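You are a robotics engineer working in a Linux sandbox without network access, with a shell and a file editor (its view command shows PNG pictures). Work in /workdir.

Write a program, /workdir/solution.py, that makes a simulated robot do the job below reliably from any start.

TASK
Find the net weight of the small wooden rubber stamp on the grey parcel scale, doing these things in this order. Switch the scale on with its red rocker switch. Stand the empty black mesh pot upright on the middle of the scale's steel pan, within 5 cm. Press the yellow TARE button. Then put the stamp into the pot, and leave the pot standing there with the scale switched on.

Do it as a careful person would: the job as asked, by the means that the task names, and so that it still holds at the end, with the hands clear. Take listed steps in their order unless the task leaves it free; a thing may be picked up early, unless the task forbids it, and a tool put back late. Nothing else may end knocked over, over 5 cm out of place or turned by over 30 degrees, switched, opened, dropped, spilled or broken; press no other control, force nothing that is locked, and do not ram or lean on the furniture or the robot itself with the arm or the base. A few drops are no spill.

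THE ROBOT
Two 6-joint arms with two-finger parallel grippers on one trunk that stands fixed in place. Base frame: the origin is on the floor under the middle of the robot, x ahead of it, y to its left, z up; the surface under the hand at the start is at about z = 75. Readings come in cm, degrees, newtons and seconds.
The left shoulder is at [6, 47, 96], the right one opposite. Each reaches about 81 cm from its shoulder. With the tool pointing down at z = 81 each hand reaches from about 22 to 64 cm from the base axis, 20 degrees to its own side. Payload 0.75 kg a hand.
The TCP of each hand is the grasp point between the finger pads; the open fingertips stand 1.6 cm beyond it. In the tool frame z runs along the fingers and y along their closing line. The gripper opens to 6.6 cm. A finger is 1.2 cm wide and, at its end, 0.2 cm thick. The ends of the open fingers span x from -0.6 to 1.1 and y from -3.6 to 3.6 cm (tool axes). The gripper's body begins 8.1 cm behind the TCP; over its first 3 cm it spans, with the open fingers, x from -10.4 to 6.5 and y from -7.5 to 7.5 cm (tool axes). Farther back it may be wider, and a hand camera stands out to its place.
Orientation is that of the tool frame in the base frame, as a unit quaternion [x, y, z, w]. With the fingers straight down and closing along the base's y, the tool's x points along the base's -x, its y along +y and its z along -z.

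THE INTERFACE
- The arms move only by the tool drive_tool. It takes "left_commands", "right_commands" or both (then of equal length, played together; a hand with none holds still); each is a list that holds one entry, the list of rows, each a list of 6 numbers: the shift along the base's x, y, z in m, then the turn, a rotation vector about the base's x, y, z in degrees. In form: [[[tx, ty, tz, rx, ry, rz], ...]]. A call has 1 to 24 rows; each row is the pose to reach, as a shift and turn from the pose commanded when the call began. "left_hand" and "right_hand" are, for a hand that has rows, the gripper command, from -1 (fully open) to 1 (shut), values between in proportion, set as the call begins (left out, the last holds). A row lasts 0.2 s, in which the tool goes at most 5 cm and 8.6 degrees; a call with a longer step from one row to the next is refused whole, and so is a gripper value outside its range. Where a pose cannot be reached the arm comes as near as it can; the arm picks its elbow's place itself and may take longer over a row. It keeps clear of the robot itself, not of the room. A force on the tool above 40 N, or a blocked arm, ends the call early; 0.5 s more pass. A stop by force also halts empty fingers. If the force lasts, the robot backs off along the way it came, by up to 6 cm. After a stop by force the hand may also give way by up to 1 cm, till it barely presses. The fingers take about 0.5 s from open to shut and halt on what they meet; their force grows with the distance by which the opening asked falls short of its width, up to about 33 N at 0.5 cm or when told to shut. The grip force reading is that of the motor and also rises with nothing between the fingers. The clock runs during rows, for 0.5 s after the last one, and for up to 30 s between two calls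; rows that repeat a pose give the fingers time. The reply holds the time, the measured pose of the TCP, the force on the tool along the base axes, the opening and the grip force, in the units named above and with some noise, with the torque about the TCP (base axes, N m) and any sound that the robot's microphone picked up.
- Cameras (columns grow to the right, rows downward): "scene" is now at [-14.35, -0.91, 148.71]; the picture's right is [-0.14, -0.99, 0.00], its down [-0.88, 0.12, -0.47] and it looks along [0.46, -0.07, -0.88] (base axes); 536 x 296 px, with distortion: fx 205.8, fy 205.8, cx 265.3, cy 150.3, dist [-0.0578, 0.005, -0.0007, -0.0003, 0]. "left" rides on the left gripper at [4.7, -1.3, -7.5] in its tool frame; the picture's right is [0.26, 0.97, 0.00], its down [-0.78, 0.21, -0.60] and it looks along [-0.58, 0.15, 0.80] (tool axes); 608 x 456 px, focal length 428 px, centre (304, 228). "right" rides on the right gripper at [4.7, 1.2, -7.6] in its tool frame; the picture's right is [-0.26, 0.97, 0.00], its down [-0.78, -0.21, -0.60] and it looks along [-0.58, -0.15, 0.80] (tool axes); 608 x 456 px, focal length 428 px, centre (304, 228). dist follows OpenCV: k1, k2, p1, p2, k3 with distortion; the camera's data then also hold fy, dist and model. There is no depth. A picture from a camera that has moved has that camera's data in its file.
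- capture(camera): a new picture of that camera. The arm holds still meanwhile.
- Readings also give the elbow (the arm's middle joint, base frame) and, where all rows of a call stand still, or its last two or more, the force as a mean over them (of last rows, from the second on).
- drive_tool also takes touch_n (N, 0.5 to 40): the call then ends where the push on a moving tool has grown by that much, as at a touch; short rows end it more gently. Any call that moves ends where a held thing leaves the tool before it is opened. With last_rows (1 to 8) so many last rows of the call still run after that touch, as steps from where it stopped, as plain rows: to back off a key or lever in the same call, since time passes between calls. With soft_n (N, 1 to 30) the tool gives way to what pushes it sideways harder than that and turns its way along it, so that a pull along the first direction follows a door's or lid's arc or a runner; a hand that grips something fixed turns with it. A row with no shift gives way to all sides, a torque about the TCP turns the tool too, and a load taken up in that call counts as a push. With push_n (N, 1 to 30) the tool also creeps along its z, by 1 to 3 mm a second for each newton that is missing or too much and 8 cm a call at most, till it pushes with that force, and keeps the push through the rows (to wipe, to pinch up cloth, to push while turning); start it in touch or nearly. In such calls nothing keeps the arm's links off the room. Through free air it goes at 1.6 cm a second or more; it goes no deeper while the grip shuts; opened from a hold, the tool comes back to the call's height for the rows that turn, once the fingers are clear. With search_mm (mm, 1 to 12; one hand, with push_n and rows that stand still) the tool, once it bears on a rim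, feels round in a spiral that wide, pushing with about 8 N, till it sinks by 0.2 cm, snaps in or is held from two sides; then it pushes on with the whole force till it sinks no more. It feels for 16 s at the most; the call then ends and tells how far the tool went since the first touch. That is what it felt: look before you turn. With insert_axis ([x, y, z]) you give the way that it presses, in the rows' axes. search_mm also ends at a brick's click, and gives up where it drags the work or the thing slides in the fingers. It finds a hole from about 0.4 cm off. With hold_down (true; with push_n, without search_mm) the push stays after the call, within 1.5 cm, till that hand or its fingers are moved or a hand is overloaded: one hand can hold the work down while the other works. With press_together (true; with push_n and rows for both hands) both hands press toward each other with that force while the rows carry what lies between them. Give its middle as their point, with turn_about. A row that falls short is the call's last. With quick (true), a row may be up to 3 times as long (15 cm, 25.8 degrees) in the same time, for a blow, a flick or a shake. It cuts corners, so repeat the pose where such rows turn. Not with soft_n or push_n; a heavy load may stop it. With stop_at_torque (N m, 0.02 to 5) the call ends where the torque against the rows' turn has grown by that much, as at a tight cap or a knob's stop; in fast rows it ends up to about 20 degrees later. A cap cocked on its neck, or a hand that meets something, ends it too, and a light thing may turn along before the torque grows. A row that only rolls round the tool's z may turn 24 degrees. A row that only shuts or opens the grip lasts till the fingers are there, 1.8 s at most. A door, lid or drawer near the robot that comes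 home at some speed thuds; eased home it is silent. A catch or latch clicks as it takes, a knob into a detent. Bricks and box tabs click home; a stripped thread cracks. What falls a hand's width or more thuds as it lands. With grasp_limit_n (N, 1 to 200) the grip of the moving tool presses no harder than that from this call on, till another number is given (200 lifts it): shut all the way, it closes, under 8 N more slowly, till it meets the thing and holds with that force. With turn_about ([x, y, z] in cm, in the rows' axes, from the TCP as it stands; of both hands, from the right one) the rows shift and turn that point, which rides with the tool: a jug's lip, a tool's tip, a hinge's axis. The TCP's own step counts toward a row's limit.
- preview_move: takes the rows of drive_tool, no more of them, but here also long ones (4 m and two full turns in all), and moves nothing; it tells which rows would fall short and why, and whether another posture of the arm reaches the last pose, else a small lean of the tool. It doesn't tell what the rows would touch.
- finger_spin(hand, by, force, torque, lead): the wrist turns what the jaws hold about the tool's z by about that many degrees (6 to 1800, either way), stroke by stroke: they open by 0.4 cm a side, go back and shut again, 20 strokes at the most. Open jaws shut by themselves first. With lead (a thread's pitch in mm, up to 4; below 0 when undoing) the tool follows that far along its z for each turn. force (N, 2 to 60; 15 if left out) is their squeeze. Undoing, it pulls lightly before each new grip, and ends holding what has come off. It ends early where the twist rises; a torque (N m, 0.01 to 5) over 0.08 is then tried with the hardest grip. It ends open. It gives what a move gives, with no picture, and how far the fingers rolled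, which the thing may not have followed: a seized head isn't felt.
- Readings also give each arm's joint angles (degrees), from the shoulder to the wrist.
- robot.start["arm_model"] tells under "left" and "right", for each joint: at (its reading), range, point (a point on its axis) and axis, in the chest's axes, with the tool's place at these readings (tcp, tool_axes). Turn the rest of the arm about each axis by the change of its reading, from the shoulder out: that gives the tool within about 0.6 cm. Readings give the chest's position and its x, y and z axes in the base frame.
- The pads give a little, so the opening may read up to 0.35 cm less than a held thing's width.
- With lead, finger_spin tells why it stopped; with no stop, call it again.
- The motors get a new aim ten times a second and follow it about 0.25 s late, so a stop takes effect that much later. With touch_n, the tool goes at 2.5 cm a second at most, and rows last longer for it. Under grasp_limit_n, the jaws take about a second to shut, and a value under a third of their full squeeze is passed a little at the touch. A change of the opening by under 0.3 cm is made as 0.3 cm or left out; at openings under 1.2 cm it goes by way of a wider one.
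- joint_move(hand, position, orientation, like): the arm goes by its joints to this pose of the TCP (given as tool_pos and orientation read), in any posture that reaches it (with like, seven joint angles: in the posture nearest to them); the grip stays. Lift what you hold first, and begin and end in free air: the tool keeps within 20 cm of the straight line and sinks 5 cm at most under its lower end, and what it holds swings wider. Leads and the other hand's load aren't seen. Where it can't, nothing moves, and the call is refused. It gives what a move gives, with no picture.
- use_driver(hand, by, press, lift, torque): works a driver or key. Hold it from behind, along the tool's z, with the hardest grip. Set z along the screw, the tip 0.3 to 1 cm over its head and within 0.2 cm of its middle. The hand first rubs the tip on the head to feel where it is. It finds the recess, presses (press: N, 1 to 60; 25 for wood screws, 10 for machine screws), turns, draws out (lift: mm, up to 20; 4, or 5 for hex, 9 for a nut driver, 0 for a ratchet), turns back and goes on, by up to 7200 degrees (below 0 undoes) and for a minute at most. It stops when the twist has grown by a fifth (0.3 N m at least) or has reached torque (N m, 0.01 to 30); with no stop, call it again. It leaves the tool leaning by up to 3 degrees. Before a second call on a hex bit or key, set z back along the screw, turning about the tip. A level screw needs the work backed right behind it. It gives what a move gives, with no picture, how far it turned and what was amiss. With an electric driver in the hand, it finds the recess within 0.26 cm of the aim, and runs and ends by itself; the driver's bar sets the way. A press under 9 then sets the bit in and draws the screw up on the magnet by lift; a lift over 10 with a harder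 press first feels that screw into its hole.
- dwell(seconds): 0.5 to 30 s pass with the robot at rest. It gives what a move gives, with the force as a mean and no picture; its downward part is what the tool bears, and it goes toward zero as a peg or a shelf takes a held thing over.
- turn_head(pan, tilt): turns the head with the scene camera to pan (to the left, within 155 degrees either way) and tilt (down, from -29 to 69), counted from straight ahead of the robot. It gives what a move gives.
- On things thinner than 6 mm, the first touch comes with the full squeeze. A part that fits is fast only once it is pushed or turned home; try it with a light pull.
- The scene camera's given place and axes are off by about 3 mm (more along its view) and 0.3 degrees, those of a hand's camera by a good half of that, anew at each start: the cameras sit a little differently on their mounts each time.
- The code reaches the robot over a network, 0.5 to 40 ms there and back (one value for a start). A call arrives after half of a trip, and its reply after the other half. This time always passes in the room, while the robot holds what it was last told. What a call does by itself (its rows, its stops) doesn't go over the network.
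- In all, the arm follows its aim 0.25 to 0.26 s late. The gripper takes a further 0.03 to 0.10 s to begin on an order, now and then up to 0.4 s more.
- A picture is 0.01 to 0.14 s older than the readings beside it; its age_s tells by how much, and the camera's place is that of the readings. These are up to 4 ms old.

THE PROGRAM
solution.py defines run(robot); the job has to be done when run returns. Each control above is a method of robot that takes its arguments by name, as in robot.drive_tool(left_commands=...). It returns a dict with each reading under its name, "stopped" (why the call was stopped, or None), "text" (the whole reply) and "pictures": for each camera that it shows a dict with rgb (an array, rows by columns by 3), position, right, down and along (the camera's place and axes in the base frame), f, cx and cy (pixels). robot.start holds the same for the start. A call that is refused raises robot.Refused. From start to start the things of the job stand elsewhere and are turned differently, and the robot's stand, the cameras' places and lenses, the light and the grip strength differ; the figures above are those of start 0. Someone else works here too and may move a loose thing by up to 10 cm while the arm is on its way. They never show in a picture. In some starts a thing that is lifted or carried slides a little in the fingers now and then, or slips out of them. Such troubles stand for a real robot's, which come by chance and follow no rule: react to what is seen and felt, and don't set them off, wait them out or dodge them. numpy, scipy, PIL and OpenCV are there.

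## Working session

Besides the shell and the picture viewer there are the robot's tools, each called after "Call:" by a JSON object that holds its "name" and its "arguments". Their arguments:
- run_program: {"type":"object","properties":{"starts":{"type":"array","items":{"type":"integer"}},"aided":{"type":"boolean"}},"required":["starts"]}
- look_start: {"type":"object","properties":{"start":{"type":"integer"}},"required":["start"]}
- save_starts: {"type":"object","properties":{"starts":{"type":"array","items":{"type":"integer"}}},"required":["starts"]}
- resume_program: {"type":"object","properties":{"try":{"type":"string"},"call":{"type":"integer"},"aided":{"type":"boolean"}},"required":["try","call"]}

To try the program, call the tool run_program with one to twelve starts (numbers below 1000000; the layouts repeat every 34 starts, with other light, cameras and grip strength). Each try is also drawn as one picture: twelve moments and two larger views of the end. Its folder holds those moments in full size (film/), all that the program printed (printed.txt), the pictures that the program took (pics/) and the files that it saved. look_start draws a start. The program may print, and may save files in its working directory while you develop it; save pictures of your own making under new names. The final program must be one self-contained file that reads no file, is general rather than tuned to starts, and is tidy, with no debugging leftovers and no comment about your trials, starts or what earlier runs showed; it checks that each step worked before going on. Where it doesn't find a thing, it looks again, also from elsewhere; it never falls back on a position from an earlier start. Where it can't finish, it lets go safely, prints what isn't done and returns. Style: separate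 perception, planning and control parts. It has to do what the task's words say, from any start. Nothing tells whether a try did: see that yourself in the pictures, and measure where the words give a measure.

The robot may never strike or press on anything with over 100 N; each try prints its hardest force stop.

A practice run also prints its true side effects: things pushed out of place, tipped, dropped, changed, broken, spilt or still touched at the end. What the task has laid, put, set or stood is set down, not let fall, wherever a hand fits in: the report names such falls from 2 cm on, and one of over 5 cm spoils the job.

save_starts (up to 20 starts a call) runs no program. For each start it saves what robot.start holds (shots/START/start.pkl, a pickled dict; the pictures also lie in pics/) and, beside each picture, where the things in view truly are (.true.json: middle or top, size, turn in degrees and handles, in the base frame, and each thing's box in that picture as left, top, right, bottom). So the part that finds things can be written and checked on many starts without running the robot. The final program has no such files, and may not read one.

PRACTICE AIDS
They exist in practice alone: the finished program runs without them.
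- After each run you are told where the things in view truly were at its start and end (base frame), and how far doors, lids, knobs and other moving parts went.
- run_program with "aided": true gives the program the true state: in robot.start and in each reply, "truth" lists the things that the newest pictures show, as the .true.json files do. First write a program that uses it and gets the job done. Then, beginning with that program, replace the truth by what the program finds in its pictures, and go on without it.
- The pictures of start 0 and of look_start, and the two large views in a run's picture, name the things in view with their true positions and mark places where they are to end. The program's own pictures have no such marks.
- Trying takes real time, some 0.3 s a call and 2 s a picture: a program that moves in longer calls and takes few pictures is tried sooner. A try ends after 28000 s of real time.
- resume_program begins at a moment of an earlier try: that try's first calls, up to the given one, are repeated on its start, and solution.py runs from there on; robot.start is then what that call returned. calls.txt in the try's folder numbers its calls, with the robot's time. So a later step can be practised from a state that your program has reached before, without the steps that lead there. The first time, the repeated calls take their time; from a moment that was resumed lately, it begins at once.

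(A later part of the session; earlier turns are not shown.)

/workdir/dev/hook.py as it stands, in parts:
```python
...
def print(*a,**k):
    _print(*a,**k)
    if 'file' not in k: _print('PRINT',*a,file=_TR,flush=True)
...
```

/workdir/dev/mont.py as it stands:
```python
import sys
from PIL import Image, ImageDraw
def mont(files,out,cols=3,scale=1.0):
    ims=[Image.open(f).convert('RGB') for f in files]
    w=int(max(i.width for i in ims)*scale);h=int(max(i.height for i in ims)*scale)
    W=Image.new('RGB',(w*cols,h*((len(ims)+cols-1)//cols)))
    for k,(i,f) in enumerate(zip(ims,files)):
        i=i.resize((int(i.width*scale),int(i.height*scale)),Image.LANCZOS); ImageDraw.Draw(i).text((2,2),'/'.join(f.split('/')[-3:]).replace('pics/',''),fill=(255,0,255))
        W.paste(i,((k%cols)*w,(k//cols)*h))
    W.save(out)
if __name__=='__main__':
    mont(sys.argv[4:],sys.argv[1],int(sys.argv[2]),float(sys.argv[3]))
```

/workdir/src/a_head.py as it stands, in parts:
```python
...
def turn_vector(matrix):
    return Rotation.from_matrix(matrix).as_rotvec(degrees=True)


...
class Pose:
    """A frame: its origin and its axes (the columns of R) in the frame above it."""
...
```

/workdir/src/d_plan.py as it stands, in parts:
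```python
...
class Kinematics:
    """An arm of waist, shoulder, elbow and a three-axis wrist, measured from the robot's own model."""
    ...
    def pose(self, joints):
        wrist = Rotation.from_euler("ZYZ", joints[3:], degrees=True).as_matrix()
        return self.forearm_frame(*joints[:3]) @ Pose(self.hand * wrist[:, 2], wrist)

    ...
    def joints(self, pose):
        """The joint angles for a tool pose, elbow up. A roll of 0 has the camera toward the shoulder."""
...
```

```bash
cd /workdir && cut -c1-230 runs/007_start0/trace.txt; ls runs/007_start0
```

```text
 #1 t=2.8 r n=11 d=[ -3.56 -29.55   1.84]  -> [28.97, -44.03, 105.69] F [11.9, 3.3, 4.8] op 6.6 0.0 
 #2 t=5.3 l n=10 d=[-2.31 26.93 -1.27]  -> [28.92, 44.28, 105.48] F [10.7, -2.4, 3.6] op 6.6 0.1 
fit001_foot find_far #4 score 0.79 rim 0.65/1.00 foot 1.00/1.00 p [ 48.58 -26.67  75.  ] lean 0.0 true [48.3, -26.0, 79.9] tilt 0
fit002_knob find_far #4 score 1.00 block 1.00/1.00 knob 1.00/1.00 p [36.06 33.15 75.  ] lean 0.0 true [36.1, 33.5, 78.7] tilt 0
 #5 t=14.1 l n=24 d=[ 21.12 -17.6   -6.83]  -> [49.5, 26.87, 98.34] F [-15.0, 8.0, -4.7] op 6.6 0.1 
 #6 t=16.6 l n=10 d=[ 4.82 -8.77 -2.24]  -> [54.45, 18.09, 95.96] F [-21.8, 13.4, -6.2] op 6.6 0.1 
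 #7 t=17.9 l n=4 d=[ 0.34  0.02 -3.95]  -> [54.55, 17.91, 91.05] F [14.9, -8.8, 2.6] op 6.6 0.1 
fit003_display find_close #8 score 1.00 pan 0.96/0.35 rocker 1.00/1.00 tare 1.00/1.00 display 1.00/0.42 p [39.24  3.88 81.62] lean 2.3 true [39.9, 3.7, 80.8] tilt None
   -> p [39.52  4.15 80.81] correction [ 1.58 -1.62  0.  ] tilt 9 q [-31.  52.  46.   0.  74. 160.]
 #9 t=19.9 l n=4 d=[ 0.19  0.85 -6.64]  -> [54.76, 18.81, 85.79] F [2.9, -1.2, 5.7] op 6.6 0.1 
 #10 t=21.0 l n=3 d=[ 0.25 -0.2   0.36]  -> [54.89, 18.71, 85.66] F [-19.4, 8.9, 0.1] op 6.6 0.0 
 #11 t=22.1 l n=3 d=[ 0.27 -0.28  1.81]  -> [55.2, 18.5, 86.37] F [3.7, -2.9, -1.4] op 6.6 0.1 
 #12 t=23.3 l n=3 d=[-0.27 -0.01 -0.22]  -> [55.02, 18.62, 85.91] F [17.0, -9.2, 0.3] op 6.6 0.1 
fit004_display find_close #13 score 0.94 pan 1.00/0.21 rocker 0.96/1.00 tare 0.88/1.00 display 1.00/0.14 p [39.68  4.14 80.52] lean 1.3 true [39.9, 3.7, 80.8] tilt None
   -> p [39.56  4.12 80.91] correction [ 1.36 -0.34 -0.01] tilt 8 q [-29.  55.  51.  -3.  66. 162.]
 #14 t=25.3 l n=3 d=[0. 0. 0.] g=1.00 -> [54.97, 18.62, 85.57] F [19.4, -11.0, -1.5] op 0.0 23.2 
 #15 t=26.8 l n=5 d=[-0.26  0.16 -4.48]  -> [54.94, 18.52, 83.37] F [3.6, 0.0, 5.6] op 0.0 22.6 
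 #16 t=27.9 l n=3 d=[ 0.4   0.11 -0.34]  -> [54.99, 18.62, 82.59] F [-13.5, 6.8, 3.0] op 0.0 23.1 
 #17 t=29.0 l n=3 d=[ 0.22 -0.35  1.7 ]  -> [55.06, 18.7, 82.63] F [-5.2, 3.4, -5.9] op 0.0 22.6 
 #18 t=30.2 l n=3 d=[-0.27 -0.   -0.14]  -> [54.92, 18.63, 82.51] F [19.1, -9.9, -4.0] op 0.0 23.1 
 #19 t=31.3 l n=3 d=[ 0.35 -0.04  0.5 ]  -> [54.97, 18.55, 82.52] F [10.3, -5.4, -5.6] op 0.0 22.9 
 #20 t=32.4 l n=3 d=[0.06 0.14 0.23]  -> [55.04, 18.59, 82.72] F [-2.1, 0.0, -7.0] op 0.0 23.0 
 #21 t=33.5 l n=3 d=[-0.43  0.24 -2.05]  -> [55.04, 18.58, 82.48] F [-2.7, 0.6, 0.3] op 0.0 22.7 
 #22 t=34.6 l n=3 d=[ 0.07 -0.12 -0.11]  -> [55.11, 18.52, 82.56] F [-18.1, 9.9, 0.8] op 0.0 22.6 
 #23 t=35.7 l n=3 d=[-0.16  0.11 -0.42]  -> [55.11, 18.63, 82.36] F [-10.7, 5.9, 2.4] op 0.0 22.9 
 #24 t=36.9 l n=3 d=[-0.16  0.03 -0.28]  -> [55.02, 18.64, 82.23] F [4.2, -2.7, 5.9] op 0.0 23.3 
 #25 t=38.0 l n=3 d=[ 0.19 -0.08 -0.19]  -> [54.99, 18.53, 81.95] F [0.3, 0.0, 4.1] op 0.0 22.7 
 #26 t=39.1 l n=3 d=[-0.19 -0.04 -0.38]  -> [55.11, 18.64, 81.86] F [3.9, -1.5, 5.4] op 0.0 23.1 
 #27 t=40.2 l n=3 d=[-0.01 -0.08 -0.35]  -> [55.1, 18.62, 81.71] F [6.0, -1.0, 10.0] op 0.0 23.2 
 #28 t=41.3 l n=3 d=[-0.07 -0.04 -0.13]  -> [55.1, 18.62, 81.71] F [-9.4, 6.5, 8.1] op 0.0 23.3 
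 #29 t=42.5 l n=3 d=[-0.05  0.01 -0.22]  -> [55.1, 18.61, 81.71] F [-15.6, 9.5, 7.8] op 0.0 23.0 
 #30 t=43.6 l n=3 d=[-0.07  0.09 -0.37]  -> [55.1, 18.72, 81.51] F [3.1, -0.5, 11.2] op 0.0 22.7  heard: click
 #31 t=45.1 l n=5 d=[ 0.28 -0.31  8.15]  -> [54.69, 18.48, 86.2] F [0.7, 0.4, -8.7] op 0.0 23.5 
 #32 t=46.6 l n=3 d=[0. 0. 0.] g=-1.00 -> [54.78, 18.39, 86.49] F [11.5, -6.5, -4.1] op 6.6 0.1 
 #33 t=48.6 l n=7 d=[-0.14  0.08  9.72]  -> [54.99, 18.2, 96.85] F [-9.8, 6.6, -7.7] op 6.6 0.0 
 #34 t=50.6 l n=7 d=[  1.3  -14.13  -1.22]  -> [56.31, 4.22, 96.51] F [-19.3, 15.6, -2.1] op 6.6 0.1 
 #35 t=51.9 l n=4 d=[ 0.06  0.44 -5.44]  -> [56.24, 4.36, 91.61] F [-2.6, 0.4, 4.2] op 6.6 0.0 
fit005_display find_close #36 score 0.95 pan 0.83/0.23 rocker 0.00/0.00 tare 0.00/0.00 display 1.00/0.93 p [39.88  4.44 80.99] lean 1.0 true [39.9, 3.7, 80.8] tilt None
   -> p [40.    4.29 80.8 ] correction [ 0.54 -0.99 -0.  ] tilt 33 q [-40.  57.  42.  -3.  49. 164.]
LCD '' shown 0.99
PRINT display 
 #37 t=54.1 l n=5 d=[ 0.1  -0.04  7.19]  -> [56.38, 4.38, 95.95] F [-0.9, 0.5, -7.6] op 6.6 0.0 
 #38 t=58.1 l n=17 d=[-27.69  39.83   8.24]  -> [29.26, 44.14, 107.35] F [11.2, -2.5, 5.2] op 6.6 0.2 
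 #39 t=63.8 r n=24 d=[15.27 14.62 -6.93]  -> [43.47, -30.13, 98.5] F [-13.2, -7.5, -3.1] op 6.6 0.1 
 #40 t=66.3 r n=10 d=[ 3.38  6.8  -2.25]  -> [46.91, -23.23, 96.16] F [-13.5, -10.4, -2.9] op 6.6 0.1 
 #41 t=67.4 r n=3 d=[ 0.26 -0.02 -2.44]  -> [47.45, -22.86, 94.23] F [3.3, 2.3, 6.8] op 6.6 0.0 
fit006_foot find_close #42 score 0.94 rim 1.00/0.63 foot 0.87/0.76 p [ 48.95 -24.99  75.54] lean 2.8 true [48.3, -26.0, 79.9] tilt 0
   -> p [ 48.18 -25.51  75.56] correction [-1.57  2.34  0.  ] tilt 9 q [  32.   30.   76.   -4.   63. -160.]
 #43 t=69.3 r n=5 d=[-0.7   1.22 -5.71]  -> [46.8, -21.75, 88.57] F [3.5, 1.1, 5.9] op 6.6 0.2 
 #44 t=70.4 r n=3 d=[0.37 0.05 1.51]  -> [46.82, -21.69, 88.55] F [4.5, 3.6, -2.8] op 6.6 0.0 
 #45 t=71.5 r n=3 d=[ 0.23 -0.06  0.7 ]  -> [46.93, -21.8, 88.73] F [5.9, 5.5, -4.5] op 6.6 0.1 
fit007_foot find_close #46 score 0.13 rim 0.14/0.80 foot 0.12/0.86 p [ 45.77 -24.15  76.67] lean 4.0 true [38.5, -26.9, 79.9] tilt 0
fit008_foot find_close #46 score 0.76 rim 0.73/0.87 foot 0.79/1.00 p [ 38.54 -26.44  75.54] lean 0.6 true [38.5, -26.9, 79.9] tilt 0
   -> p [ 38.68 -26.42  75.45] correction [-1.5   1.75 -0.01] tilt 12 q [  33.   33.   84.   -5.   49. -158.]
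 #47 t=80.3 r n=7 d=[-9.91 -1.    5.77]  -> [37.77, -22.6, 95.35] F [12.8, 9.9, -0.7] op 6.6 0.1 
fit009_foot find_close #48 score 0.92 rim 1.00/0.70 foot 0.81/0.93 p [ 38.37 -26.15  75.63] lean 0.5 true [38.5, -26.9, 79.9] tilt 0
   -> p [ 38.3  -26.29  75.65] correction [-1.91  1.95 -0.01] tilt 12 q [  40.   14.   97.   -7.   55. -150.]
 #49 t=82.0 r n=5 d=[-0.66  0.03 -7.25]  -> [36.82, -22.65, 89.34] F [1.7, 0.8, 6.5] op 6.6 0.0 
 #50 t=83.1 r n=3 d=[ 0.23 -0.   -0.18]  -> [36.69, -22.78, 88.64] F [-11.3, -8.0, -1.7] op 6.6 0.0 
 #51 t=84.2 r n=3 d=[0.54 0.31 1.52]  -> [37.05, -22.63, 88.95] F [-1.8, -0.4, -10.5] op 6.6 0.0 
fit010_foot find_close #52 score 0.92 rim 1.00/0.50 foot 0.80/0.63 p [ 38.27 -26.33  75.46] lean 0.2 true [38.5, -26.9, 79.9] tilt 0
   -> p [ 38.28 -26.29  75.45] correction [-1.74  1.93 -0.01] tilt 12 q [  41.   19.  105.   -8.   44. -147.]
 #53 t=86.2 r n=6 d=[-0.5  -0.18 -6.41]  -> [37.16, -22.6, 84.25] F [3.4, 2.1, 6.3] op 6.6 0.1 
 #54 t=87.3 r n=3 d=[-0.05  0.06 -0.23]  -> [37.15, -22.61, 83.99] F [3.1, 1.8, 5.9] op 6.6 0.0 
fit011_foot find_close #55 score 0.85 rim 1.00/0.36 foot 0.67/0.58 p [ 38.25 -26.34  75.28] lean 0.3 true [38.5, -26.9, 79.9] tilt 0
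   -> p [ 38.28 -26.3   75.27] correction [-1.45  1.75 -0.01] tilt 12 q [  41.   25.  108.  -10.   34. -145.]
 #56 t=89.1 r n=3 d=[0. 0. 0.] g=1.00 -> [37.15, -22.63, 83.93] F [2.9, 1.8, 5.4] op 0.43 33.4 
fit012_foot fit_shape #57 score 0.71 rim 1.00/0.09 foot 1.00/0.36 p [ 38.62 -26.42  75.39] lean 1.8 true [38.8, -26.9, 80.1] tilt 3
 #58 t=91.0 r n=7 d=[0.29 0.31 9.42]  -> [37.05, -22.55, 91.65] F [0.3, 0.0, -11.9] op 0.43 32.6 
fit013_foot fit_shape #59 score 0.71 rim 1.00/0.09 foot 1.00/0.36 p [ 38.5  -26.37  83.08] lean 1.6 true [38.7, -26.8, 87.8] tilt 3
 #60 t=95.0 r n=17 d=[-0.35 28.66 -1.14]  -> [37.04, 6.22, 91.15] F [-16.2, -30.8, -6.6] op 0.43 32.6 
 #61 t=96.1 r n=3 d=[ 0.01 -0.    1.9 ]  -> [36.98, 6.25, 91.53] F [-0.9, -1.6, -4.7] op 0.43 33.1 
fit014_foot fit_shape #62 score 0.66 rim 0.96/0.08 foot 1.00/0.34 p [39.48  3.54 83.29] lean 1.3 true [40.0, 2.6, 87.6] tilt 2
 #64 t=97.3 r n=3 d=[-0.12 -0.21 -1.05]  -> [36.88, 5.93, 89.75] F [19.2, 35.5, 1.5] op 0.43 33.0 
 #65 t=98.4 r n=3 d=[-0.01  0.11  0.96]  -> [36.8, 6.03, 90.29] F [2.5, 3.3, -9.1] op 0.43 33.3 
 #66 t=99.5 r n=3 d=[-0.01 -0.04 -0.58]  -> [36.88, 6.0, 90.06] F [19.2, 34.5, 0.4] op 0.43 33.1 
 #67 t=100.7 r n=3 d=[-0.12  0.06 -0.24]  -> [36.77, 6.12, 89.85] F [19.6, 33.9, 0.8] op 0.43 33.6 
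 #68 t=101.8 r n=3 d=[ 0.25 -0.21 -0.26]  -> [36.74, 5.98, 89.73] F [5.9, 13.8, -3.4] op 0.43 33.3 
 #69 t=102.9 r n=3 d=[ 0.02 -0.05 -1.21]  -> [36.75, 5.99, 89.72] F [12.3, 25.9, 4.8] op 0.43 32.4 
 #70 t=104.0 r n=3 d=[ 0.07  0.03 -0.37]  -> [36.81, 5.98, 89.71] F [-12.1, -20.5, -5.7] op 0.43 33.2 
 #72 t=105.3 r n=3 d=[0. 0. 0.] g=-0.21 -> [36.82, 5.99, 89.74] F [-12.7, -22.4, -4.6] op 4.04 0.1 
 #73 t=106.9 r n=5 d=[-0.12 -0.16  6.  ]  -> [36.88, 6.01, 96.46] F [-15.0, -25.7, -8.3] op 4.04 0.0 
 #74 t=108.2 r n=3 d=[0. 0. 0.] g=-1.00 -> [36.99, 6.03, 96.5] F [-0.5, 0.0, 2.3] op 6.6 0.1 
 #75 t=112.3 r n=18 d=[ -8.4  -50.27   8.05]  -> [29.07, -43.98, 105.08] F [11.7, 2.4, 4.7] op 6.6 0.0 
fit015_foot find_far #76 score 0.92 rim 0.87/1.00 foot 1.00/1.00 p [40.31  1.71 80.83] lean 0.0 true [40.3, 2.1, 85.7] tilt 0
PRINT pot 0.9226006191950464 [ 0.72 -1.59  0.01] [0. 0. 0.]
 #77 t=116.4 l n=17 d=[ 27.   -39.97 -10.99]  -> [55.72, 4.6, 95.78] F [-20.8, 17.0, -4.4] op 6.6 0.1 
 #78 t=117.7 l n=4 d=[ 0.57  0.01 -4.02]  -> [56.15, 4.48, 92.03] F [4.2, -2.9, 4.7] op 6.6 0.1 
fit016_display find_close #79 score 0.96 pan 0.85/0.24 rocker 0.00/0.00 tare 0.00/0.00 display 1.00/0.93 p [39.93  4.27 80.49] lean 1.0 true [39.9, 3.7, 80.8] tilt None
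   -> p [39.76  4.39 80.72] correction [ 1.13 -0.16 -0.01] tilt 31 q [-40.  57.  41.  -3.  51. 164.]
LCD '55' shown 1.00
PRINT display 55
 #80 t=119.8 l n=4 d=[-0.04  0.04  6.88]  -> [56.34, 4.4, 96.94] F [7.3, -4.4, -1.3] op 6.6 0.0 
 #81 t=125.2 l n=24 d=[-0.56  3.64 -1.53]  -> [55.72, 7.98, 95.96] F [10.2, -8.4, 0.9] op 6.6 0.1 
 #82 t=130.1 l n=22 d=[-0.69  2.94  0.06]  -> [54.99, 10.89, 95.02] F [26.9, -20.2, 4.4] op 6.6 0.0 
 #83 t=131.4 l n=4 d=[ 0.26 -0.1  -3.62]  -> [55.28, 11.17, 91.2] F [26.7, -18.9, 2.2] op 6.6 0.1 
fit017_display find_close #84 score 0.95 pan 0.98/0.29 rocker 0.85/1.00 tare 1.00/1.00 display 1.00/0.29 p [39.35  4.28 80.97] lean 0.8 true [39.9, 3.7, 80.8] tilt None
   -> p [39.48  4.22 80.81] correction [ 0.81 -0.88 -0.01] tilt 13 q [ -36.   59.   32.   -1.   75. -160.]
 #85 t=133.7 l n=5 d=[-0.1   0.69 -7.2 ]  -> [54.93, 11.55, 86.63] F [4.8, -3.1, 6.1] op 6.6 0.0 
 #86 t=134.8 l n=3 d=[ 0.34 -0.16 -0.74]  -> [55.17, 11.48, 85.65] F [-20.6, 13.9, -0.4] op 6.6 0.2 
fit018_display find_close #87 score 0.92 pan 0.97/0.25 rocker 0.79/1.00 tare 1.00/1.00 display 1.00/0.19 p [39.69  4.16 80.74] lean 0.4 true [39.9, 3.7, 80.8] tilt None
   -> p [39.66  4.17 80.83] correction [ 0.94 -0.5  -0.01] tilt 13 q [ -35.   61.   40.   -1.   66. -159.]
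 #88 t=137.1 l n=3 d=[0. 0. 0.] g=1.00 -> [55.13, 11.5, 85.67] F [-10.4, 6.5, 2.8] op 0.0 25.9 
 #89 t=138.8 l n=6 d=[ 0.12  0.06 -3.6 ]  -> [55.43, 11.43, 82.36] F [2.2, -1.7, 4.9] op 0.0 25.4 
 #90 t=139.9 l n=3 d=[-0.01 -0.03 -0.39]  -> [55.43, 11.49, 81.88] F [-4.9, 2.0, 4.1] op 0.0 25.6 
 #91 t=141.0 l n=3 d=[-0.14 -0.1  -0.55]  -> [55.52, 11.47, 81.52] F [2.7, -2.5, 5.5] op 0.0 26.1 
 #92 t=142.1 l n=3 d=[ 0.04 -0.13  0.06]  -> [55.52, 11.48, 81.47] F [-18.3, 13.3, 3.1] op 0.0 25.9 
 #93 t=143.3 l n=3 d=[-0.12 -0.03 -0.49]  -> [55.51, 11.48, 81.24] F [6.2, -3.7, 7.4] op 0.0 25.6  heard: click
 #94 t=144.8 l n=5 d=[ 0.19 -0.21  8.11]  -> [55.23, 11.4, 86.29] F [4.6, -2.2, -7.3] op 0.0 26.1 
 #95 t=146.3 l n=3 d=[0. 0. 0.] g=-1.00 -> [55.32, 11.39, 86.52] F [24.8, -16.1, -1.4] op 6.55 0.0 
 #96 t=148.3 l n=7 d=[-0.05  0.05  9.01]  -> [55.52, 11.17, 97.77] F [-17.0, 12.4, -4.0] op 6.55 0.0 
 #97 t=150.1 l n=6 d=[-2.05 -9.85 -0.71]  -> [53.5, 1.37, 94.66] F [24.4, -22.8, 2.8] op 6.55 0.0 
 #98 t=151.4 l n=4 d=[ 0.24  0.18 -2.54]  -> [53.54, 1.47, 92.04] F [21.1, -20.7, 0.5] op 6.55 0.0 
fit019_display find_close #99 score 0.93 pan 1.00/0.22 rocker 0.81/1.00 tare 0.97/1.00 display 1.00/1.00 p [39.88  4.34 80.75] lean 0.9 true [39.9, 3.7, 80.8] tilt None
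   -> p [39.93  4.17 80.65] correction [ 0.05 -0.73 -0.  ] tilt 33 q [ -44.   56.   42.    0.   50. -162.]
LCD '0' shown 1.00
PRINT display 0
 #100 t=153.5 l n=4 d=[-0.07  0.06  5.24]  -> [53.69, 1.4, 96.87] F [1.7, -1.9, -7.3] op 6.55 0.1 
 #101 t=158.8 l n=24 d=[-7.3  18.3  -0.22]  -> [46.6, 19.51, 98.49] F [14.5, -9.8, 0.8] op 6.55 0.1 
 #102 t=164.1 l n=24 d=[-11.02  13.65  -0.14]  -> [35.64, 33.23, 99.58] F [11.3, -7.1, 1.1] op 6.55 0.1 
 #103 t=164.8 l n=1 d=[0. 0. 0.]  -> [35.63, 33.24, 99.62] F [10.8, -6.2, -0.4] op 6.55 0.1 
 #104 t=166.3 l n=5 d=[-0.16  0.07 -6.58]  -> [35.28, 33.36, 93.75] F [0.3, -0.4, 7.5] op 6.55 0.0 
fit020_knob find_close #105 score 0.89 block 0.98/1.00 knob 0.81/1.00 p [35.68 33.15 75.6 ] lean 1.8 true [36.1, 33.5, 78.7] tilt 0
   -> p [36.09 33.57 75.62] correction [ 1.37 -2.02 -0.01] tilt 14 q [-27.   2. 114.   4.  51. 164.]
 #106 t=168.0 l n=5 d=[-0.08  0.52 -7.42]  -> [35.09, 33.92, 86.31] F [0.9, -1.6, 7.6] op 6.55 0.0 
 #107 t=169.2 l n=3 d=[ 0.44 -0.21  0.3 ]  -> [35.25, 33.87, 86.31] F [-8.3, 2.9, 1.2] op 6.55 0.0 
 #108 t=170.3 l n=3 d=[ 0.65 -0.39  1.21]  -> [35.59, 33.78, 86.55] F [1.3, 0.2, -6.4] op 6.55 0.2 
fit021_knob find_close #109 score 0.91 block 0.96/1.00 knob 0.87/1.00 p [36.21 33.7  75.4 ] lean 0.1 true [36.1, 33.5, 78.7] tilt 0
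   -> p [36.22 33.68 75.4 ] correction [ 1.25 -2.09 -0.01] tilt 12 q [-24.  12. 119.   1.  39. 167.]
 #110 t=172.0 l n=5 d=[-0.47  0.53 -5.37]  -> [35.86, 33.8, 82.47] F [1.3, -1.3, 6.7] op 6.55 0.1 
fit022_knob find_close #111 score 0.81 block 0.95/1.00 knob 0.68/1.00 p [36.3  33.81 75.19] lean 0.3 true [36.1, 33.5, 78.7] tilt 0
   -> p [36.27 33.78 75.19] correction [ 1.02 -1.83 -0.01] tilt 12 q [-24.  18. 121.   1.  30. 168.]
 #112 t=173.2 l n=3 d=[-0.09  0.03 -0.26]  -> [35.76, 33.82, 82.23] F [1.4, -1.9, 6.7] op 6.55 0.3 
 #113 t=174.7 l n=3 d=[0. 0. 0.] g=1.00 -> [35.76, 33.94, 82.15] F [3.0, -0.9, 6.9] op 2.61 33.0 
fit023_knob fit_shape #114 score 0.83 block 0.93/0.70 knob 0.72/0.65 p [36.27 33.86 75.22] lean 0.1 true [36.1, 33.5, 78.8] tilt 0
 #115 t=176.7 l n=7 d=[ 0.49 -0.26  9.36]  -> [35.89, 33.88, 90.39] F [0.2, -1.2, -9.7] op 2.61 33.0 
fit024_knob fit_shape #116 score 0.86 block 0.97/0.70 knob 0.76/0.65 p [36.42 33.74 83.43] lean 0.2 true [36.4, 33.7, 87.0] tilt 0
 #117 t=180.1 l n=14 d=[ -2.49 -23.54  -1.11]  -> [33.54, 10.58, 89.99] F [-7.8, 11.5, -1.8] op 2.61 32.8 
 #118 t=182.0 l n=7 d=[-0.07 -0.22 10.5 ]  -> [33.62, 10.03, 98.92] F [0.2, 0.6, -9.0] op 2.61 33.0 
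 #119 t=183.5 l n=5 d=[ 4.04 -4.92 -0.65]  -> [37.44, 5.03, 99.58] F [-2.9, 3.5, 0.1] op 2.61 32.4 
fit025_foot find_close #120 score 0.76 rim 1.00/0.23 foot 0.65/0.30 p [39.74  2.03 79.86] lean 0.8 true [40.3, 2.1, 85.7] tilt 0
   -> p [40.    2.01 79.89] correction [ 0.95 -2.59  0.  ] tilt 13 q [-54.  38.  55.   3.  77. 154.]
fit026_knob fit_shape #121 score 0.81 block 0.86/0.70 knob 0.76/0.65 p [38.02  4.7  92.68] lean 0.9 true [38.0, 4.4, 96.1] tilt 2
 #122 t=185.1 l n=4 d=[ 2.07 -2.77 -1.92]  -> [39.67, 2.25, 97.5] F [-14.3, 18.7, -5.5] op 2.61 33.3 
 #123 t=186.2 l n=3 d=[-0.31 -0.05  0.7 ]  -> [39.54, 2.25, 97.56] F [-7.4, 12.5, -6.8] op 2.61 33.0 
fit027_foot find_close #124 score 0.92 rim 1.00/0.34 foot 0.79/0.29 p [40.44  2.28 81.15] lean 1.2 true [40.3, 2.0, 85.7] tilt 0
   -> p [40.11  2.4  81.14] correction [ 1.38 -1.43 -0.02] tilt 11 q [-54.  47.  43.   2.  80. 158.]
fit028_knob fit_shape #125 score 0.85 block 0.97/0.70 knob 0.74/0.65 p [39.89  2.04 90.64] lean 1.2 true [40.0, 1.6, 94.1] tilt 1
 #126 t=187.6 l n=3 d=[0.03 0.44 2.29]  -> [39.69, 2.55, 98.36] F [1.6, -0.3, -8.1] op 2.61 33.1 
 #127 t=188.7 l n=3 d=[-0.09  0.09  0.48]  -> [39.69, 2.6, 99.23] F [16.1, -22.1, 4.7] op 2.61 32.7 
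 #128 t=189.8 l n=3 d=[-0.04  0.06 -0.39]  -> [39.58, 2.67, 98.77] F [16.4, -21.4, 4.2] op 2.61 33.0 
fit029_foot find_close #129 score 0.95 rim 1.00/0.36 foot 0.89/0.39 p [40.06  2.48 81.14] lean 0.2 true [40.3, 2.0, 85.7] tilt 0
   -> p [40.1   2.45 81.14] correction [ 1.31 -1.58 -0.02] tilt 12 q [-54.  45.  43.   4.  81. 153.]
fit030_knob fit_shape #130 score 0.86 block 0.97/0.70 knob 0.76/0.65 p [40.13  2.45 91.84] lean 0.2 true [40.2, 2.1, 95.3] tilt 2
PRINT gap 0.1 lean 6.000000001084223 tilt 12.104562262900146 6.108684220028692
 #131 t=192.3 l n=7 d=[ 0.13  0.08 -4.54]  -> [39.38, 2.89, 95.34] F [7.2, -8.8, 2.1] op 2.61 32.5 
 #132 t=193.4 l n=3 d=[ 0.19 -0.23  0.53]  -> [39.52, 2.74, 96.46] F [-12.0, 16.6, -5.9] op 2.61 32.9 
 #133 t=194.5 l n=3 d=[-0.   -0.07 -0.71]  -> [39.65, 2.75, 96.22] F [-4.7, 6.8, 2.2] op 2.61 33.4 
 #134 t=195.6 l n=3 d=[-0.13 -0.13 -0.25]  -> [39.63, 2.61, 95.75] F [-4.9, 8.0, -0.4] op 2.61 33.1 
fit031_foot find_close #135 score 0.94 rim 1.00/0.49 foot 0.83/0.28 p [40.19  2.42 81.09] lean 0.2 true [40.3, 2.0, 85.7] tilt 0
   -> p [40.14  2.41 81.09] correction [ 1.25 -1.38 -0.02] tilt 12 q [-54.  46.  48.   4.  76. 154.]
 #136 t=198.1 l n=9 d=[ 0.95 -0.12 -5.66]  -> [40.25, 2.32, 89.95] F [-14.8, 19.0, -3.2] op 2.61 33.1 
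 #137 t=199.2 l n=3 d=[ 0.19 -0.15  0.97]  -> [40.53, 2.2, 90.6] F [-9.4, 11.0, -3.0] op 2.61 33.1 
 #138 t=200.3 l n=3 d=[-0.25 -0.13  0.26]  -> [40.44, 2.12, 90.4] F [10.2, -12.4, 2.8] op 2.61 33.2 
 #139 t=201.4 l n=3 d=[-0.03  0.11 -0.02]  -> [40.39, 2.21, 90.2] F [10.9, -14.0, 2.8] op 2.61 33.2 
fit032_foot find_close #140 score 0.85 rim 0.90/0.44 foot 0.76/0.34 p [40.21  2.46 81.05] lean 1.0 true [40.3, 2.0, 85.7] tilt 0
   -> p [40.31  2.32 81.05] correction [ 0.4 -2.  -0. ] tilt 7 q [-53.  54.  43.   1.  77. 156.]
 #141 t=202.8 l n=3 d=[-0.11  0.15 -1.9 ]  -> [40.29, 2.3, 89.7] F [3.0, -3.6, 6.1] op 2.61 33.1 
 #142 t=203.9 l n=3 d=[ 0.13 -0.06 -0.19]  -> [40.3, 2.39, 89.15] F [-14.5, 18.9, -2.6] op 2.61 32.6 
 #143 t=205.0 l n=3 d=[ 0.26 -0.25 -0.31]  -> [40.39, 2.04, 88.95] F [-9.2, 11.1, 0.2] op 2.61 33.0 
 #144 t=206.1 l n=3 d=[0.09 0.06 0.91]  -> [40.53, 2.08, 88.81] F [10.3, -15.1, 2.3] op 2.61 32.7 
 #145 t=207.2 l n=3 d=[-0.16  0.13 -0.16]  -> [40.47, 2.2, 88.61] F [15.0, -19.6, 3.6] op 2.61 32.7 
 #146 t=208.3 l n=3 d=[-0.16  0.15 -1.58]  -> [40.43, 2.25, 88.6] F [-3.4, 5.1, 3.3] op 2.61 32.9 
PRINT foot over floor 0.10393594424986075
 #148 t=209.7 l n=3 d=[0. 0. 0.] g=0.03 -> [40.44, 2.23, 88.62] F [-3.2, 3.4, 5.7] op 2.9 0.0 
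 #150 t=211.2 l n=5 d=[ 0.06 -0.08  7.68]  -> [40.51, 2.19, 94.02] F [-4.5, 5.7, -7.5] op 3.21 0.0 
 #151 t=212.5 l n=3 d=[0. 0. 0.] g=-1.00 -> [40.53, 2.17, 94.22] F [-6.6, 7.9, -6.2] op 6.6 0.0 
 #153 t=214.0 l n=4 d=[ 0.01 -0.01  1.44]  -> [40.43, 2.22, 97.12] F [-17.7, 23.0, -8.1] op 6.6 0.1 
 #154 t=216.1 l n=8 d=[15.94  2.47 -0.59]  -> [56.27, 4.62, 96.56] F [-11.7, 9.0, 0.8] op 6.6 0.2 
 #155 t=217.4 l n=4 d=[-0.15 -0.26 -4.95]  -> [56.4, 4.49, 91.72] F [3.4, -3.6, 5.6] op 6.6 0.1 
fit033_display find_close #156 score 0.96 pan 0.86/0.23 rocker 0.00/0.00 tare 0.00/0.00 display 1.00/0.93 p [40.16  4.26 80.68] lean 0.4 true [39.9, 3.7, 80.8] tilt None
   -> p [40.08  4.26 80.79] correction [ 0.4 -1.6 -0. ] tilt 32 q [-39.  58.  39.  -4.  53. 164.]
LCD '55' shown 1.00
PRINT display 55
 #157 t=219.7 l n=5 d=[ 0.09 -0.07  5.32]  -> [56.28, 4.43, 96.11] F [-17.8, 14.8, -6.2] op 6.6 0.0 
 #158 t=223.6 l n=17 d=[-27.57  39.92   9.21]  -> [29.14, 43.94, 106.36] F [10.6, -1.7, 4.9] op 6.6 0.1 
cpu 19
calls.pkl
calls.txt
film
film.png
fit001_foot.jpg
fit001_foot.pkl
fit002_knob.jpg
fit002_knob.pkl
fit003_display.jpg
fit003_display.pkl
fit004_display.jpg
fit004_display.pkl
fit005_display.jpg
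fit005_display.pkl
fit006_foot.jpg
fit006_foot.pkl
fit007_foot.jpg
fit007_foot.pkl
fit008_foot.jpg
fit008_foot.pkl
fit009_foot.jpg
fit009_foot.pkl
fit010_foot.jpg
fit010_foot.pkl
fit011_foot.jpg
fit011_foot.pkl
fit012_foot.jpg
fit012_foot.pkl
fit013_foot.jpg
fit013_foot.pkl
fit014_foot.jpg
fit014_foot.pkl
fit015_foot.jpg
fit015_foot.pkl
fit016_display.jpg
fit016_display.pkl
fit017_display.jpg
fit017_display.pkl
fit018_display.jpg
fit018_display.pkl
fit019_display.jpg
fit019_display.pkl
fit020_knob.jpg
fit020_knob.pkl
fit021_knob.jpg
fit021_knob.pkl
fit022_knob.jpg
fit022_knob.pkl
fit023_knob.jpg
fit023_knob.pkl
fit024_knob.jpg
fit024_knob.pkl
fit025_foot.jpg
fit025_foot.pkl
fit026_knob.jpg
fit026_knob.pkl
fit027_foot.jpg
fit027_foot.pkl
fit028_knob.jpg
fit028_knob.pkl
fit029_foot.jpg
fit029_foot.pkl
fit030_knob.jpg
fit030_knob.pkl
fit031_foot.jpg
fit031_foot.pkl
fit032_foot.jpg
fit032_foot.pkl
fit033_display.jpg
fit033_display.pkl
lcd005.npy
lcd016.npy
lcd019.npy
lcd033.npy
pics
printed.txt
solution.py
trace.txt
```

View /workdir/runs/007_start0/film.png

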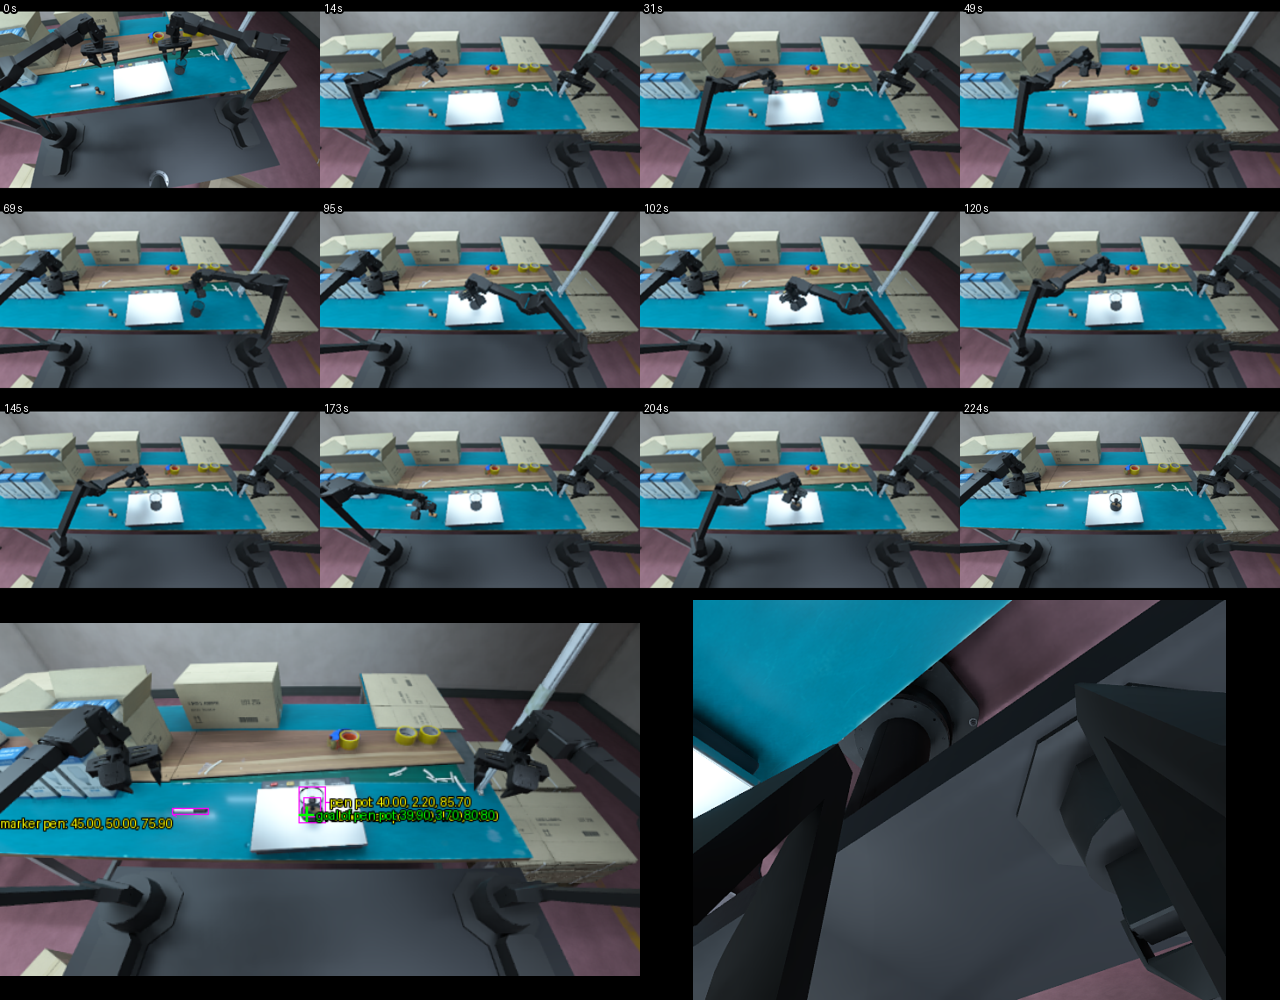

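```bash
cd /workdir && tail -n 32 runs/007_start1/trace.txt | cut -c1-230; echo; tail -n 26 runs/007_start6/trace.txt | cut -c1-230; python3 dev/mont.py m0.png 4 0.6 runs/007_start0/fit00[3-9]*.jpg runs/007_start0/fit01[0-4]*.jpg
```

```text
fit007_foot find_close #37 score 0.86 rim 1.00/0.54 foot 0.65/0.77 p [ 34.64 -19.15  75.36] lean 0.4 true [34.5, -18.7, 79.9] tilt 0
   -> p [ 34.61 -19.06  75.34] correction [-0.89 -1.17  0.01] tilt 24 q [ 46.  13. 115.  17.  30. 151.]
 #38 t=55.8 r n=6 d=[ 0.29 -0.36 -5.25]  -> [30.86, -17.76, 83.52] F [1.4, -0.2, 6.8] op 6.55 0.0 
 #39 t=56.9 r n=3 d=[0.24 0.57 1.17]  -> [30.68, -17.81, 83.44] F [-3.5, -3.6, -6.7] op 6.55 0.1 
 #40 t=58.0 r n=3 d=[0.54 0.33 0.56]  -> [30.98, -17.46, 83.75] F [-1.6, -1.4, -8.8] op 6.55 0.1 
fit008_foot find_close #41 score 0.90 rim 1.00/0.34 foot 0.77/0.76 p [ 34.73 -19.24  75.21] lean 0.1 true [34.5, -18.7, 79.9] tilt 0
   -> p [ 34.75 -19.23  75.22] correction [-0.82 -1.3   0.  ] tilt 24 q [ 46.  21. 117.  25.  20. 142.]
 #42 t=59.4 r n=3 d=[ 0.05 -0.37 -0.55]  -> [31.27, -17.52, 83.82] F [-1.9, 1.7, -1.7] op 6.55 0.1 
 #43 t=60.6 r n=3 d=[-0.4  -0.32 -0.69]  -> [31.23, -17.65, 83.74] F [-1.0, -0.7, 0.9] op 6.55 0.0 
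 #44 t=62.1 r n=3 d=[0. 0. 0.] g=1.00 -> [31.11, -17.65, 83.74] F [-5.4, -3.2, 1.9] op 0.42 33.4 
fit009_foot fit_shape #45 score 0.77 rim 1.00/0.09 foot 1.00/0.47 p [ 34.61 -19.25  75.36] lean 2.0 true [34.2, -18.7, 80.1] tilt 2
 #46 t=64.1 r n=7 d=[0.33 0.27 9.27]  -> [31.31, -17.74, 91.46] F [0.4, -1.4, -11.8] op 0.42 33.2 
fit010_foot fit_shape #47 score 0.77 rim 1.00/0.09 foot 1.00/0.46 p [ 34.78 -19.43  83.1 ] lean 1.7 true [34.5, -19.0, 87.8] tilt 3
 #48 t=67.8 r n=16 d=[10.68 25.1  -1.09]  -> [42.32, 7.53, 90.96] F [-17.6, -24.1, -4.5] op 0.42 33.3 
 #49 t=69.0 r n=3 d=[-0.2  -0.18  1.42]  -> [42.13, 7.26, 90.82] F [20.9, 23.6, 2.3] op 0.42 33.0 
 #50 t=70.1 r n=3 d=[0.1  0.14 0.96]  -> [42.16, 7.3, 90.46] F [12.0, 15.6, 2.7] op 0.42 33.4 stopped in row 3 (right hand): the force on the tool passed its limit at 40 N (the readings are from after the stop); the commanded pose
SETBACK the right arm was stopped (stopped in row 3 (right hand): the force on the tool passed its limit at 40 N (the readings are from after the stop); the commanded pose is now the measured one)
PRINT Traceback (most recent call last):
  File "solution.py", line 1127, in run
    try: _run(_ROB[0])
         ~~~~^^^^^^^^^
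  File "solution.py", line 1049, in run
    job.stand_pot()
    ~~~~~~~~~~~~~^^
  File "solution.py", line 979, in stand_pot
    hand.move(tool.shifted(UP * 2.5), 0.5, 2.0)
    ~~~~~~~~~^^^^^^^^^^^^^^^^^^^^^^^^^^^^^^^^^^
  File "solution.py", line 818, in move
    raise Setback(f"the {self.side} arm was stopped ({stopped})")
<run_path>.Setback: the right arm was stopped (stopped in row 3 (right hand): the force on the tool passed its limit at 40 N (the readings are from after the stop); the commanded pose is now the measured one)

cpu 6

 #32 t=54.6 r n=3 d=[ 0.16  0.04 -2.66]  -> [43.39, -26.14, 94.45] F [2.1, 1.8, 7.2] op 6.61 0.1 
fit006_foot find_close #33 score 0.89 rim 1.00/0.77 foot 0.74/0.79 p [ 46.99 -29.32  75.81] lean 1.6 true [46.5, -29.8, 79.9] tilt 0
   -> p [ 46.52 -29.56  75.76] correction [-0.75  1.45  0.  ] tilt 22 q [ 26.  15. 101.   9.  42. 159.]
 #34 t=56.4 r n=5 d=[ 0.24 -0.76 -5.54]  -> [43.53, -26.97, 88.91] F [0.5, 2.1, 6.6] op 6.61 0.1 
 #35 t=57.5 r n=3 d=[0.34 0.38 1.57]  -> [43.49, -26.96, 88.93] F [-2.0, -2.2, -8.6] op 6.61 0.1 
 #36 t=58.6 r n=3 d=[0.28 0.13 0.35]  -> [43.63, -26.87, 89.01] F [1.4, 0.6, -6.8] op 6.61 0.1 
fit007_foot find_close #37 score 0.09 rim 0.13/0.69 foot 0.04/0.73 p [ 44.64 -30.26  75.81] lean 3.7 true [45.9, -37.9, 79.9] tilt 0
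fit008_foot find_close #37 score 0.07 rim 0.04/0.62 foot 0.11/1.00 p [ 44.   -21.87  74.11] lean 0.8 true [45.9, -37.9, 79.9] tilt 0
SETBACK it isn't where it was seen
PRINT Traceback (most recent call last):
  File "solution.py", line 1127, in run
    try: _run(_ROB[0])
         ~~~~^^^^^^^^^
  File "solution.py", line 1049, in run
    job.stand_pot()
    ~~~~~~~~~~~~~^^
  File "solution.py", line 969, in stand_pot
    pot = self.close_in(hand, POT, world.pot, lambda pot: grip(pot, axes), POT_LOOKS)
  File "solution.py", line 920, in close_in
    thing = self.look_at(hand, shape, thing, 2.0, yaws)[2]
            ~~~~~~~~~~~~^^^^^^^^^^^^^^^^^^^^^^^^^^^^^^^
  File "solution.py", line 907, in look_at
    raise Setback("it isn't where it was seen")
<run_path>.Setback: it isn't where it was seen

cpu 13
```

View /workdir/m0.png

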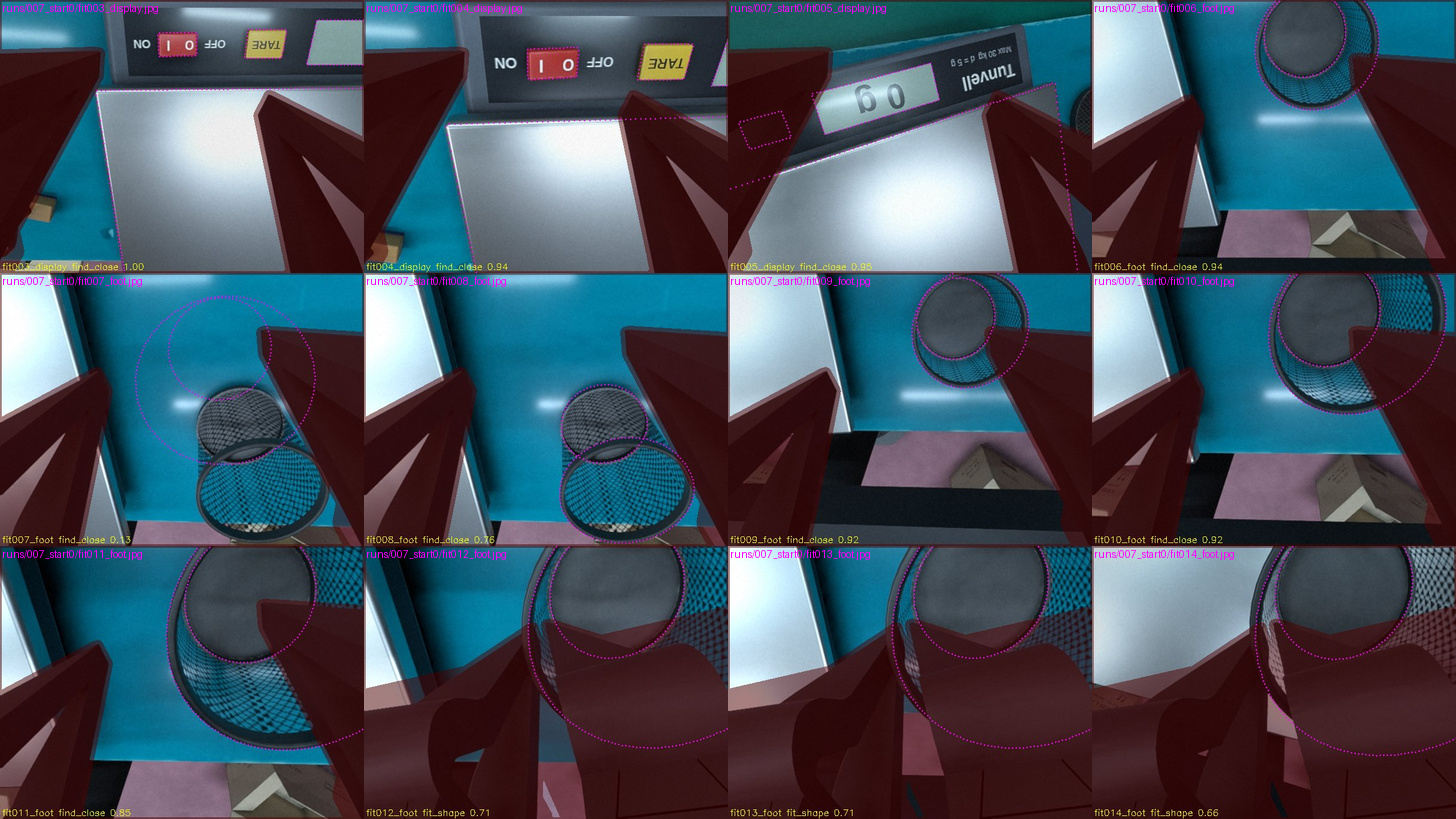

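```bash
cd /workdir && cat > dev/c11.py <<'EOF'
from lib import *
import glob
rows=[]
for f in sorted(glob.glob('/workdir/runs/*/calls.pkl')):
    L=pickle.load(open(f,'rb'))
    for h in('left','right'):
        d=[]
        for n,k,o in L:
            if n=='drive_tool' and h+'_commands' in k:
                q=o[h+'_joint angles']; d.append((q[3],np.linalg.norm(o[h+'_wrist_force'])))
        d=np.array(d)
        if len(d)==0: continue
        print(f.split('/')[-2],h,' '.join('%d-%d:%.0f(%d)'%(a,a+5,d[(d[:,0]>=a)&(d[:,0]<a+5),1].max(),((d[:,0]>=a)&(d[:,0]<a+5)).sum()) for a in range(0,70,5) if ((d[:,0]>=a)&(d[:,0]<a+5)).any()))
EOF
cd dev && python3 c11.py; cat util.py; cd ..; ls runs/004_start4 runs/006_start8 | head -30; grep -n "" runs/007_start1/calls.txt | tail -4 | cut -c1-400; python3 - <<'EOF'
import pickle
L=pickle.load(open('/workdir/runs/007_start1/calls.pkl','rb'))
print(L[-1][2]['text'])
EOF
```

```text
007_start0 left 15-20:21(2) 25-30:34(1) 35-40:30(1) 40-45:34(8) 45-50:30(8) 50-55:30(22) 55-60:25(9) 60-65:22(8) 65-70:22(17)
007_start0 right 20-25:31(2) 35-40:40(5) 40-45:39(5)
007_start1 left 
007_start1 right 20-25:29(1) 25-30:32(3) 30-35:36(1) 40-45:37(2) 45-50:32(6) 50-55:30(12)
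007_start6 left 65-70:9(1)
007_start6 right 
import pickle,numpy as np,cv2
from scipy.spatial.transform import Rotation as Rot
def shots(run):
    L=pickle.load(open(run+'/log.pkl','rb')); out=[]; last=None; T={}
    for t,o in L:
        if 'left_tool_pos' in o: last=o
        for q in o.get('truth') or []:
            if 'centre' in q or q['name']=='scale platter': T[q['name']]=q
        if t.startswith('capture'):
            for c,p in o['pictures'].items(): out.append(dict(tag=t.split(':')[1],cam=c,pic=p,read=last,truth=dict(T)))
    return out
def toolcam(s):
    h=s['cam'];p=s['pic'];r=s['read']
    R=Rot.from_quat(r[h+'_orientation']).as_matrix(); t=np.array(r[h+'_tool_pos'])
    C=np.array([p['right'],p['down'],p['along']]).T
    return R.T@C, R.T@(p['position']-t)
runs/004_start4:
calls.txt
film
film.png
log.pkl
pics
printed.txt
solution.py

runs/006_start8:
calls.txt
film
film.png
log.pkl
pics
printed.txt
solution.py
47:47 64.1 s capture
48:48 67.8 s drive_tool
49:49 69.0 s drive_tool
50:50 70.1 s drive_tool
time: 70.1
left_tool_pos: [28.97, 44.38, 105.52]
left_orientation: [-0.451, 0.893, -0.002, 0.005]
left_wrist_force: [-2.4, 0.5, -1.8]
left_mean force: [12.07, -2.15, 4.7]
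left_wrist_torque: [-0.08, -0.14, -0.04]
left_opening: 6.61
left_grasp_force: 0.0
left_joint angles: [6.6, -24.6, 0.0, 115.1, -0.1, 88.9, 60.1]
left_elbow: [-1.0, 47.8, 125.81]
right_tool_pos: [42.16, 7.3, 90.46]
right_orientation: [0.767, 0.61, 0.141, -0.142]
right_wrist_force: [12.0, 15.6, 2.7]
right_mean force: [17.28, 21.68, -1.01]
right_wrist_torque: [-0.36, 0.26, 0.06]
right_opening: 0.42
right_grasp_force: 33.4
right_joint angles: [52.8, 57.1, 0.0, 29.9, 12.2, 73.2, 154.2]
right_elbow: [23.19, -24.4, 107.3]
right joints allow a turn about the tool's z of: [20.0, -330.0]
chest position: [-0.01, 0.0, 95.98]
chest axes: [[1.0, 0.0, 0.0], [0.0, 1.0, 0.0], [0.0, 0.0, 1.0]]
head pan, tilt: [0.1, 50.0]
stops so far: 1, the hardest at 40 N
stopped in row 3 (right hand): the force on the tool passed its limit at 40 N (the readings are from after the stop); the commanded pose is now the measured one
```

```bash
cd /workdir && cat > dev/c11.py <<'EOF'
from lib import *
import glob
for f in sorted(glob.glob('/workdir/runs/*/calls.pkl')+glob.glob('/workdir/runs/*/log.pkl')):
    L=pickle.load(open(f,'rb'))
    for h in('left','right'):
        d=[]
        for e in L:
            o=e[-1]
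            if h+'_joint angles' in o:
                q=o[h+'_joint angles']; d.append((q[3],np.linalg.norm(o[h+'_wrist_force'])))
        d=np.array(d)
        if len(d)==0: continue
        print(f.split('/')[-2],h,' '.join('%d:%.0f'%(a,d[(d[:,0]>=a)&(d[:,0]<a+5),1].max()) for a in range(0,100,5) if ((d[:,0]>=a)&(d[:,0]<a+5)).any()))
L=pickle.load(open('/workdir/runs/007_start0/calls.pkl','rb'))
st=pickle.load(open('/workdir/shots/0/start.pkl','rb'))
ch=Pose(np.array(st['chest position']),np.array(st['chest axes']).T)
for h in ('left','right'):
  arm=Kinematics(st['arm_model'][h],ch)
  for i,(n,k,o) in enumerate(L):
    if n=='drive_tool' and h+'_commands' in k and o[h+'_joint angles'][3]<47:
        T=Pose(np.array(o[h+'_tool_pos']),Rot.from_quat(o[h+'_orientation']).as_matrix()); q=arm.joints(T)
        F=np.array(o[h+'_wrist_force']);M=np.array(o[h+'_wrist_torque'])
        tau=[]
        for j in range(6):
            e=np.zeros(6);e[j]=.01; T2=arm.pose(q+e);T1=arm.pose(q)
            tau.append((F@(T2.p-T1.p)/100+M@np.radians(turn_vector(T2.R@T1.R.T)))/np.radians(.01))
        print(h,i+1,np.round(q),o[h+'_joint angles'][3],'F %.0f'%np.linalg.norm(F),np.array(tau))
EOF
cd dev && python3 c11.py
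```

```text
004_start4 left 75:1 90:16
004_start4 right 75:1 95:13
005_start2 left 10:10 15:12 35:30 40:27 60:21 75:9 85:8 90:18 95:16
005_start2 right 10:7 15:14 45:19 65:1 80:18 95:15Traceback (most recent call last):
  File "/workdir/dev/c11.py", line 8, in <module>
    o=e[-1]
      ~^^^^
KeyError: -1
```

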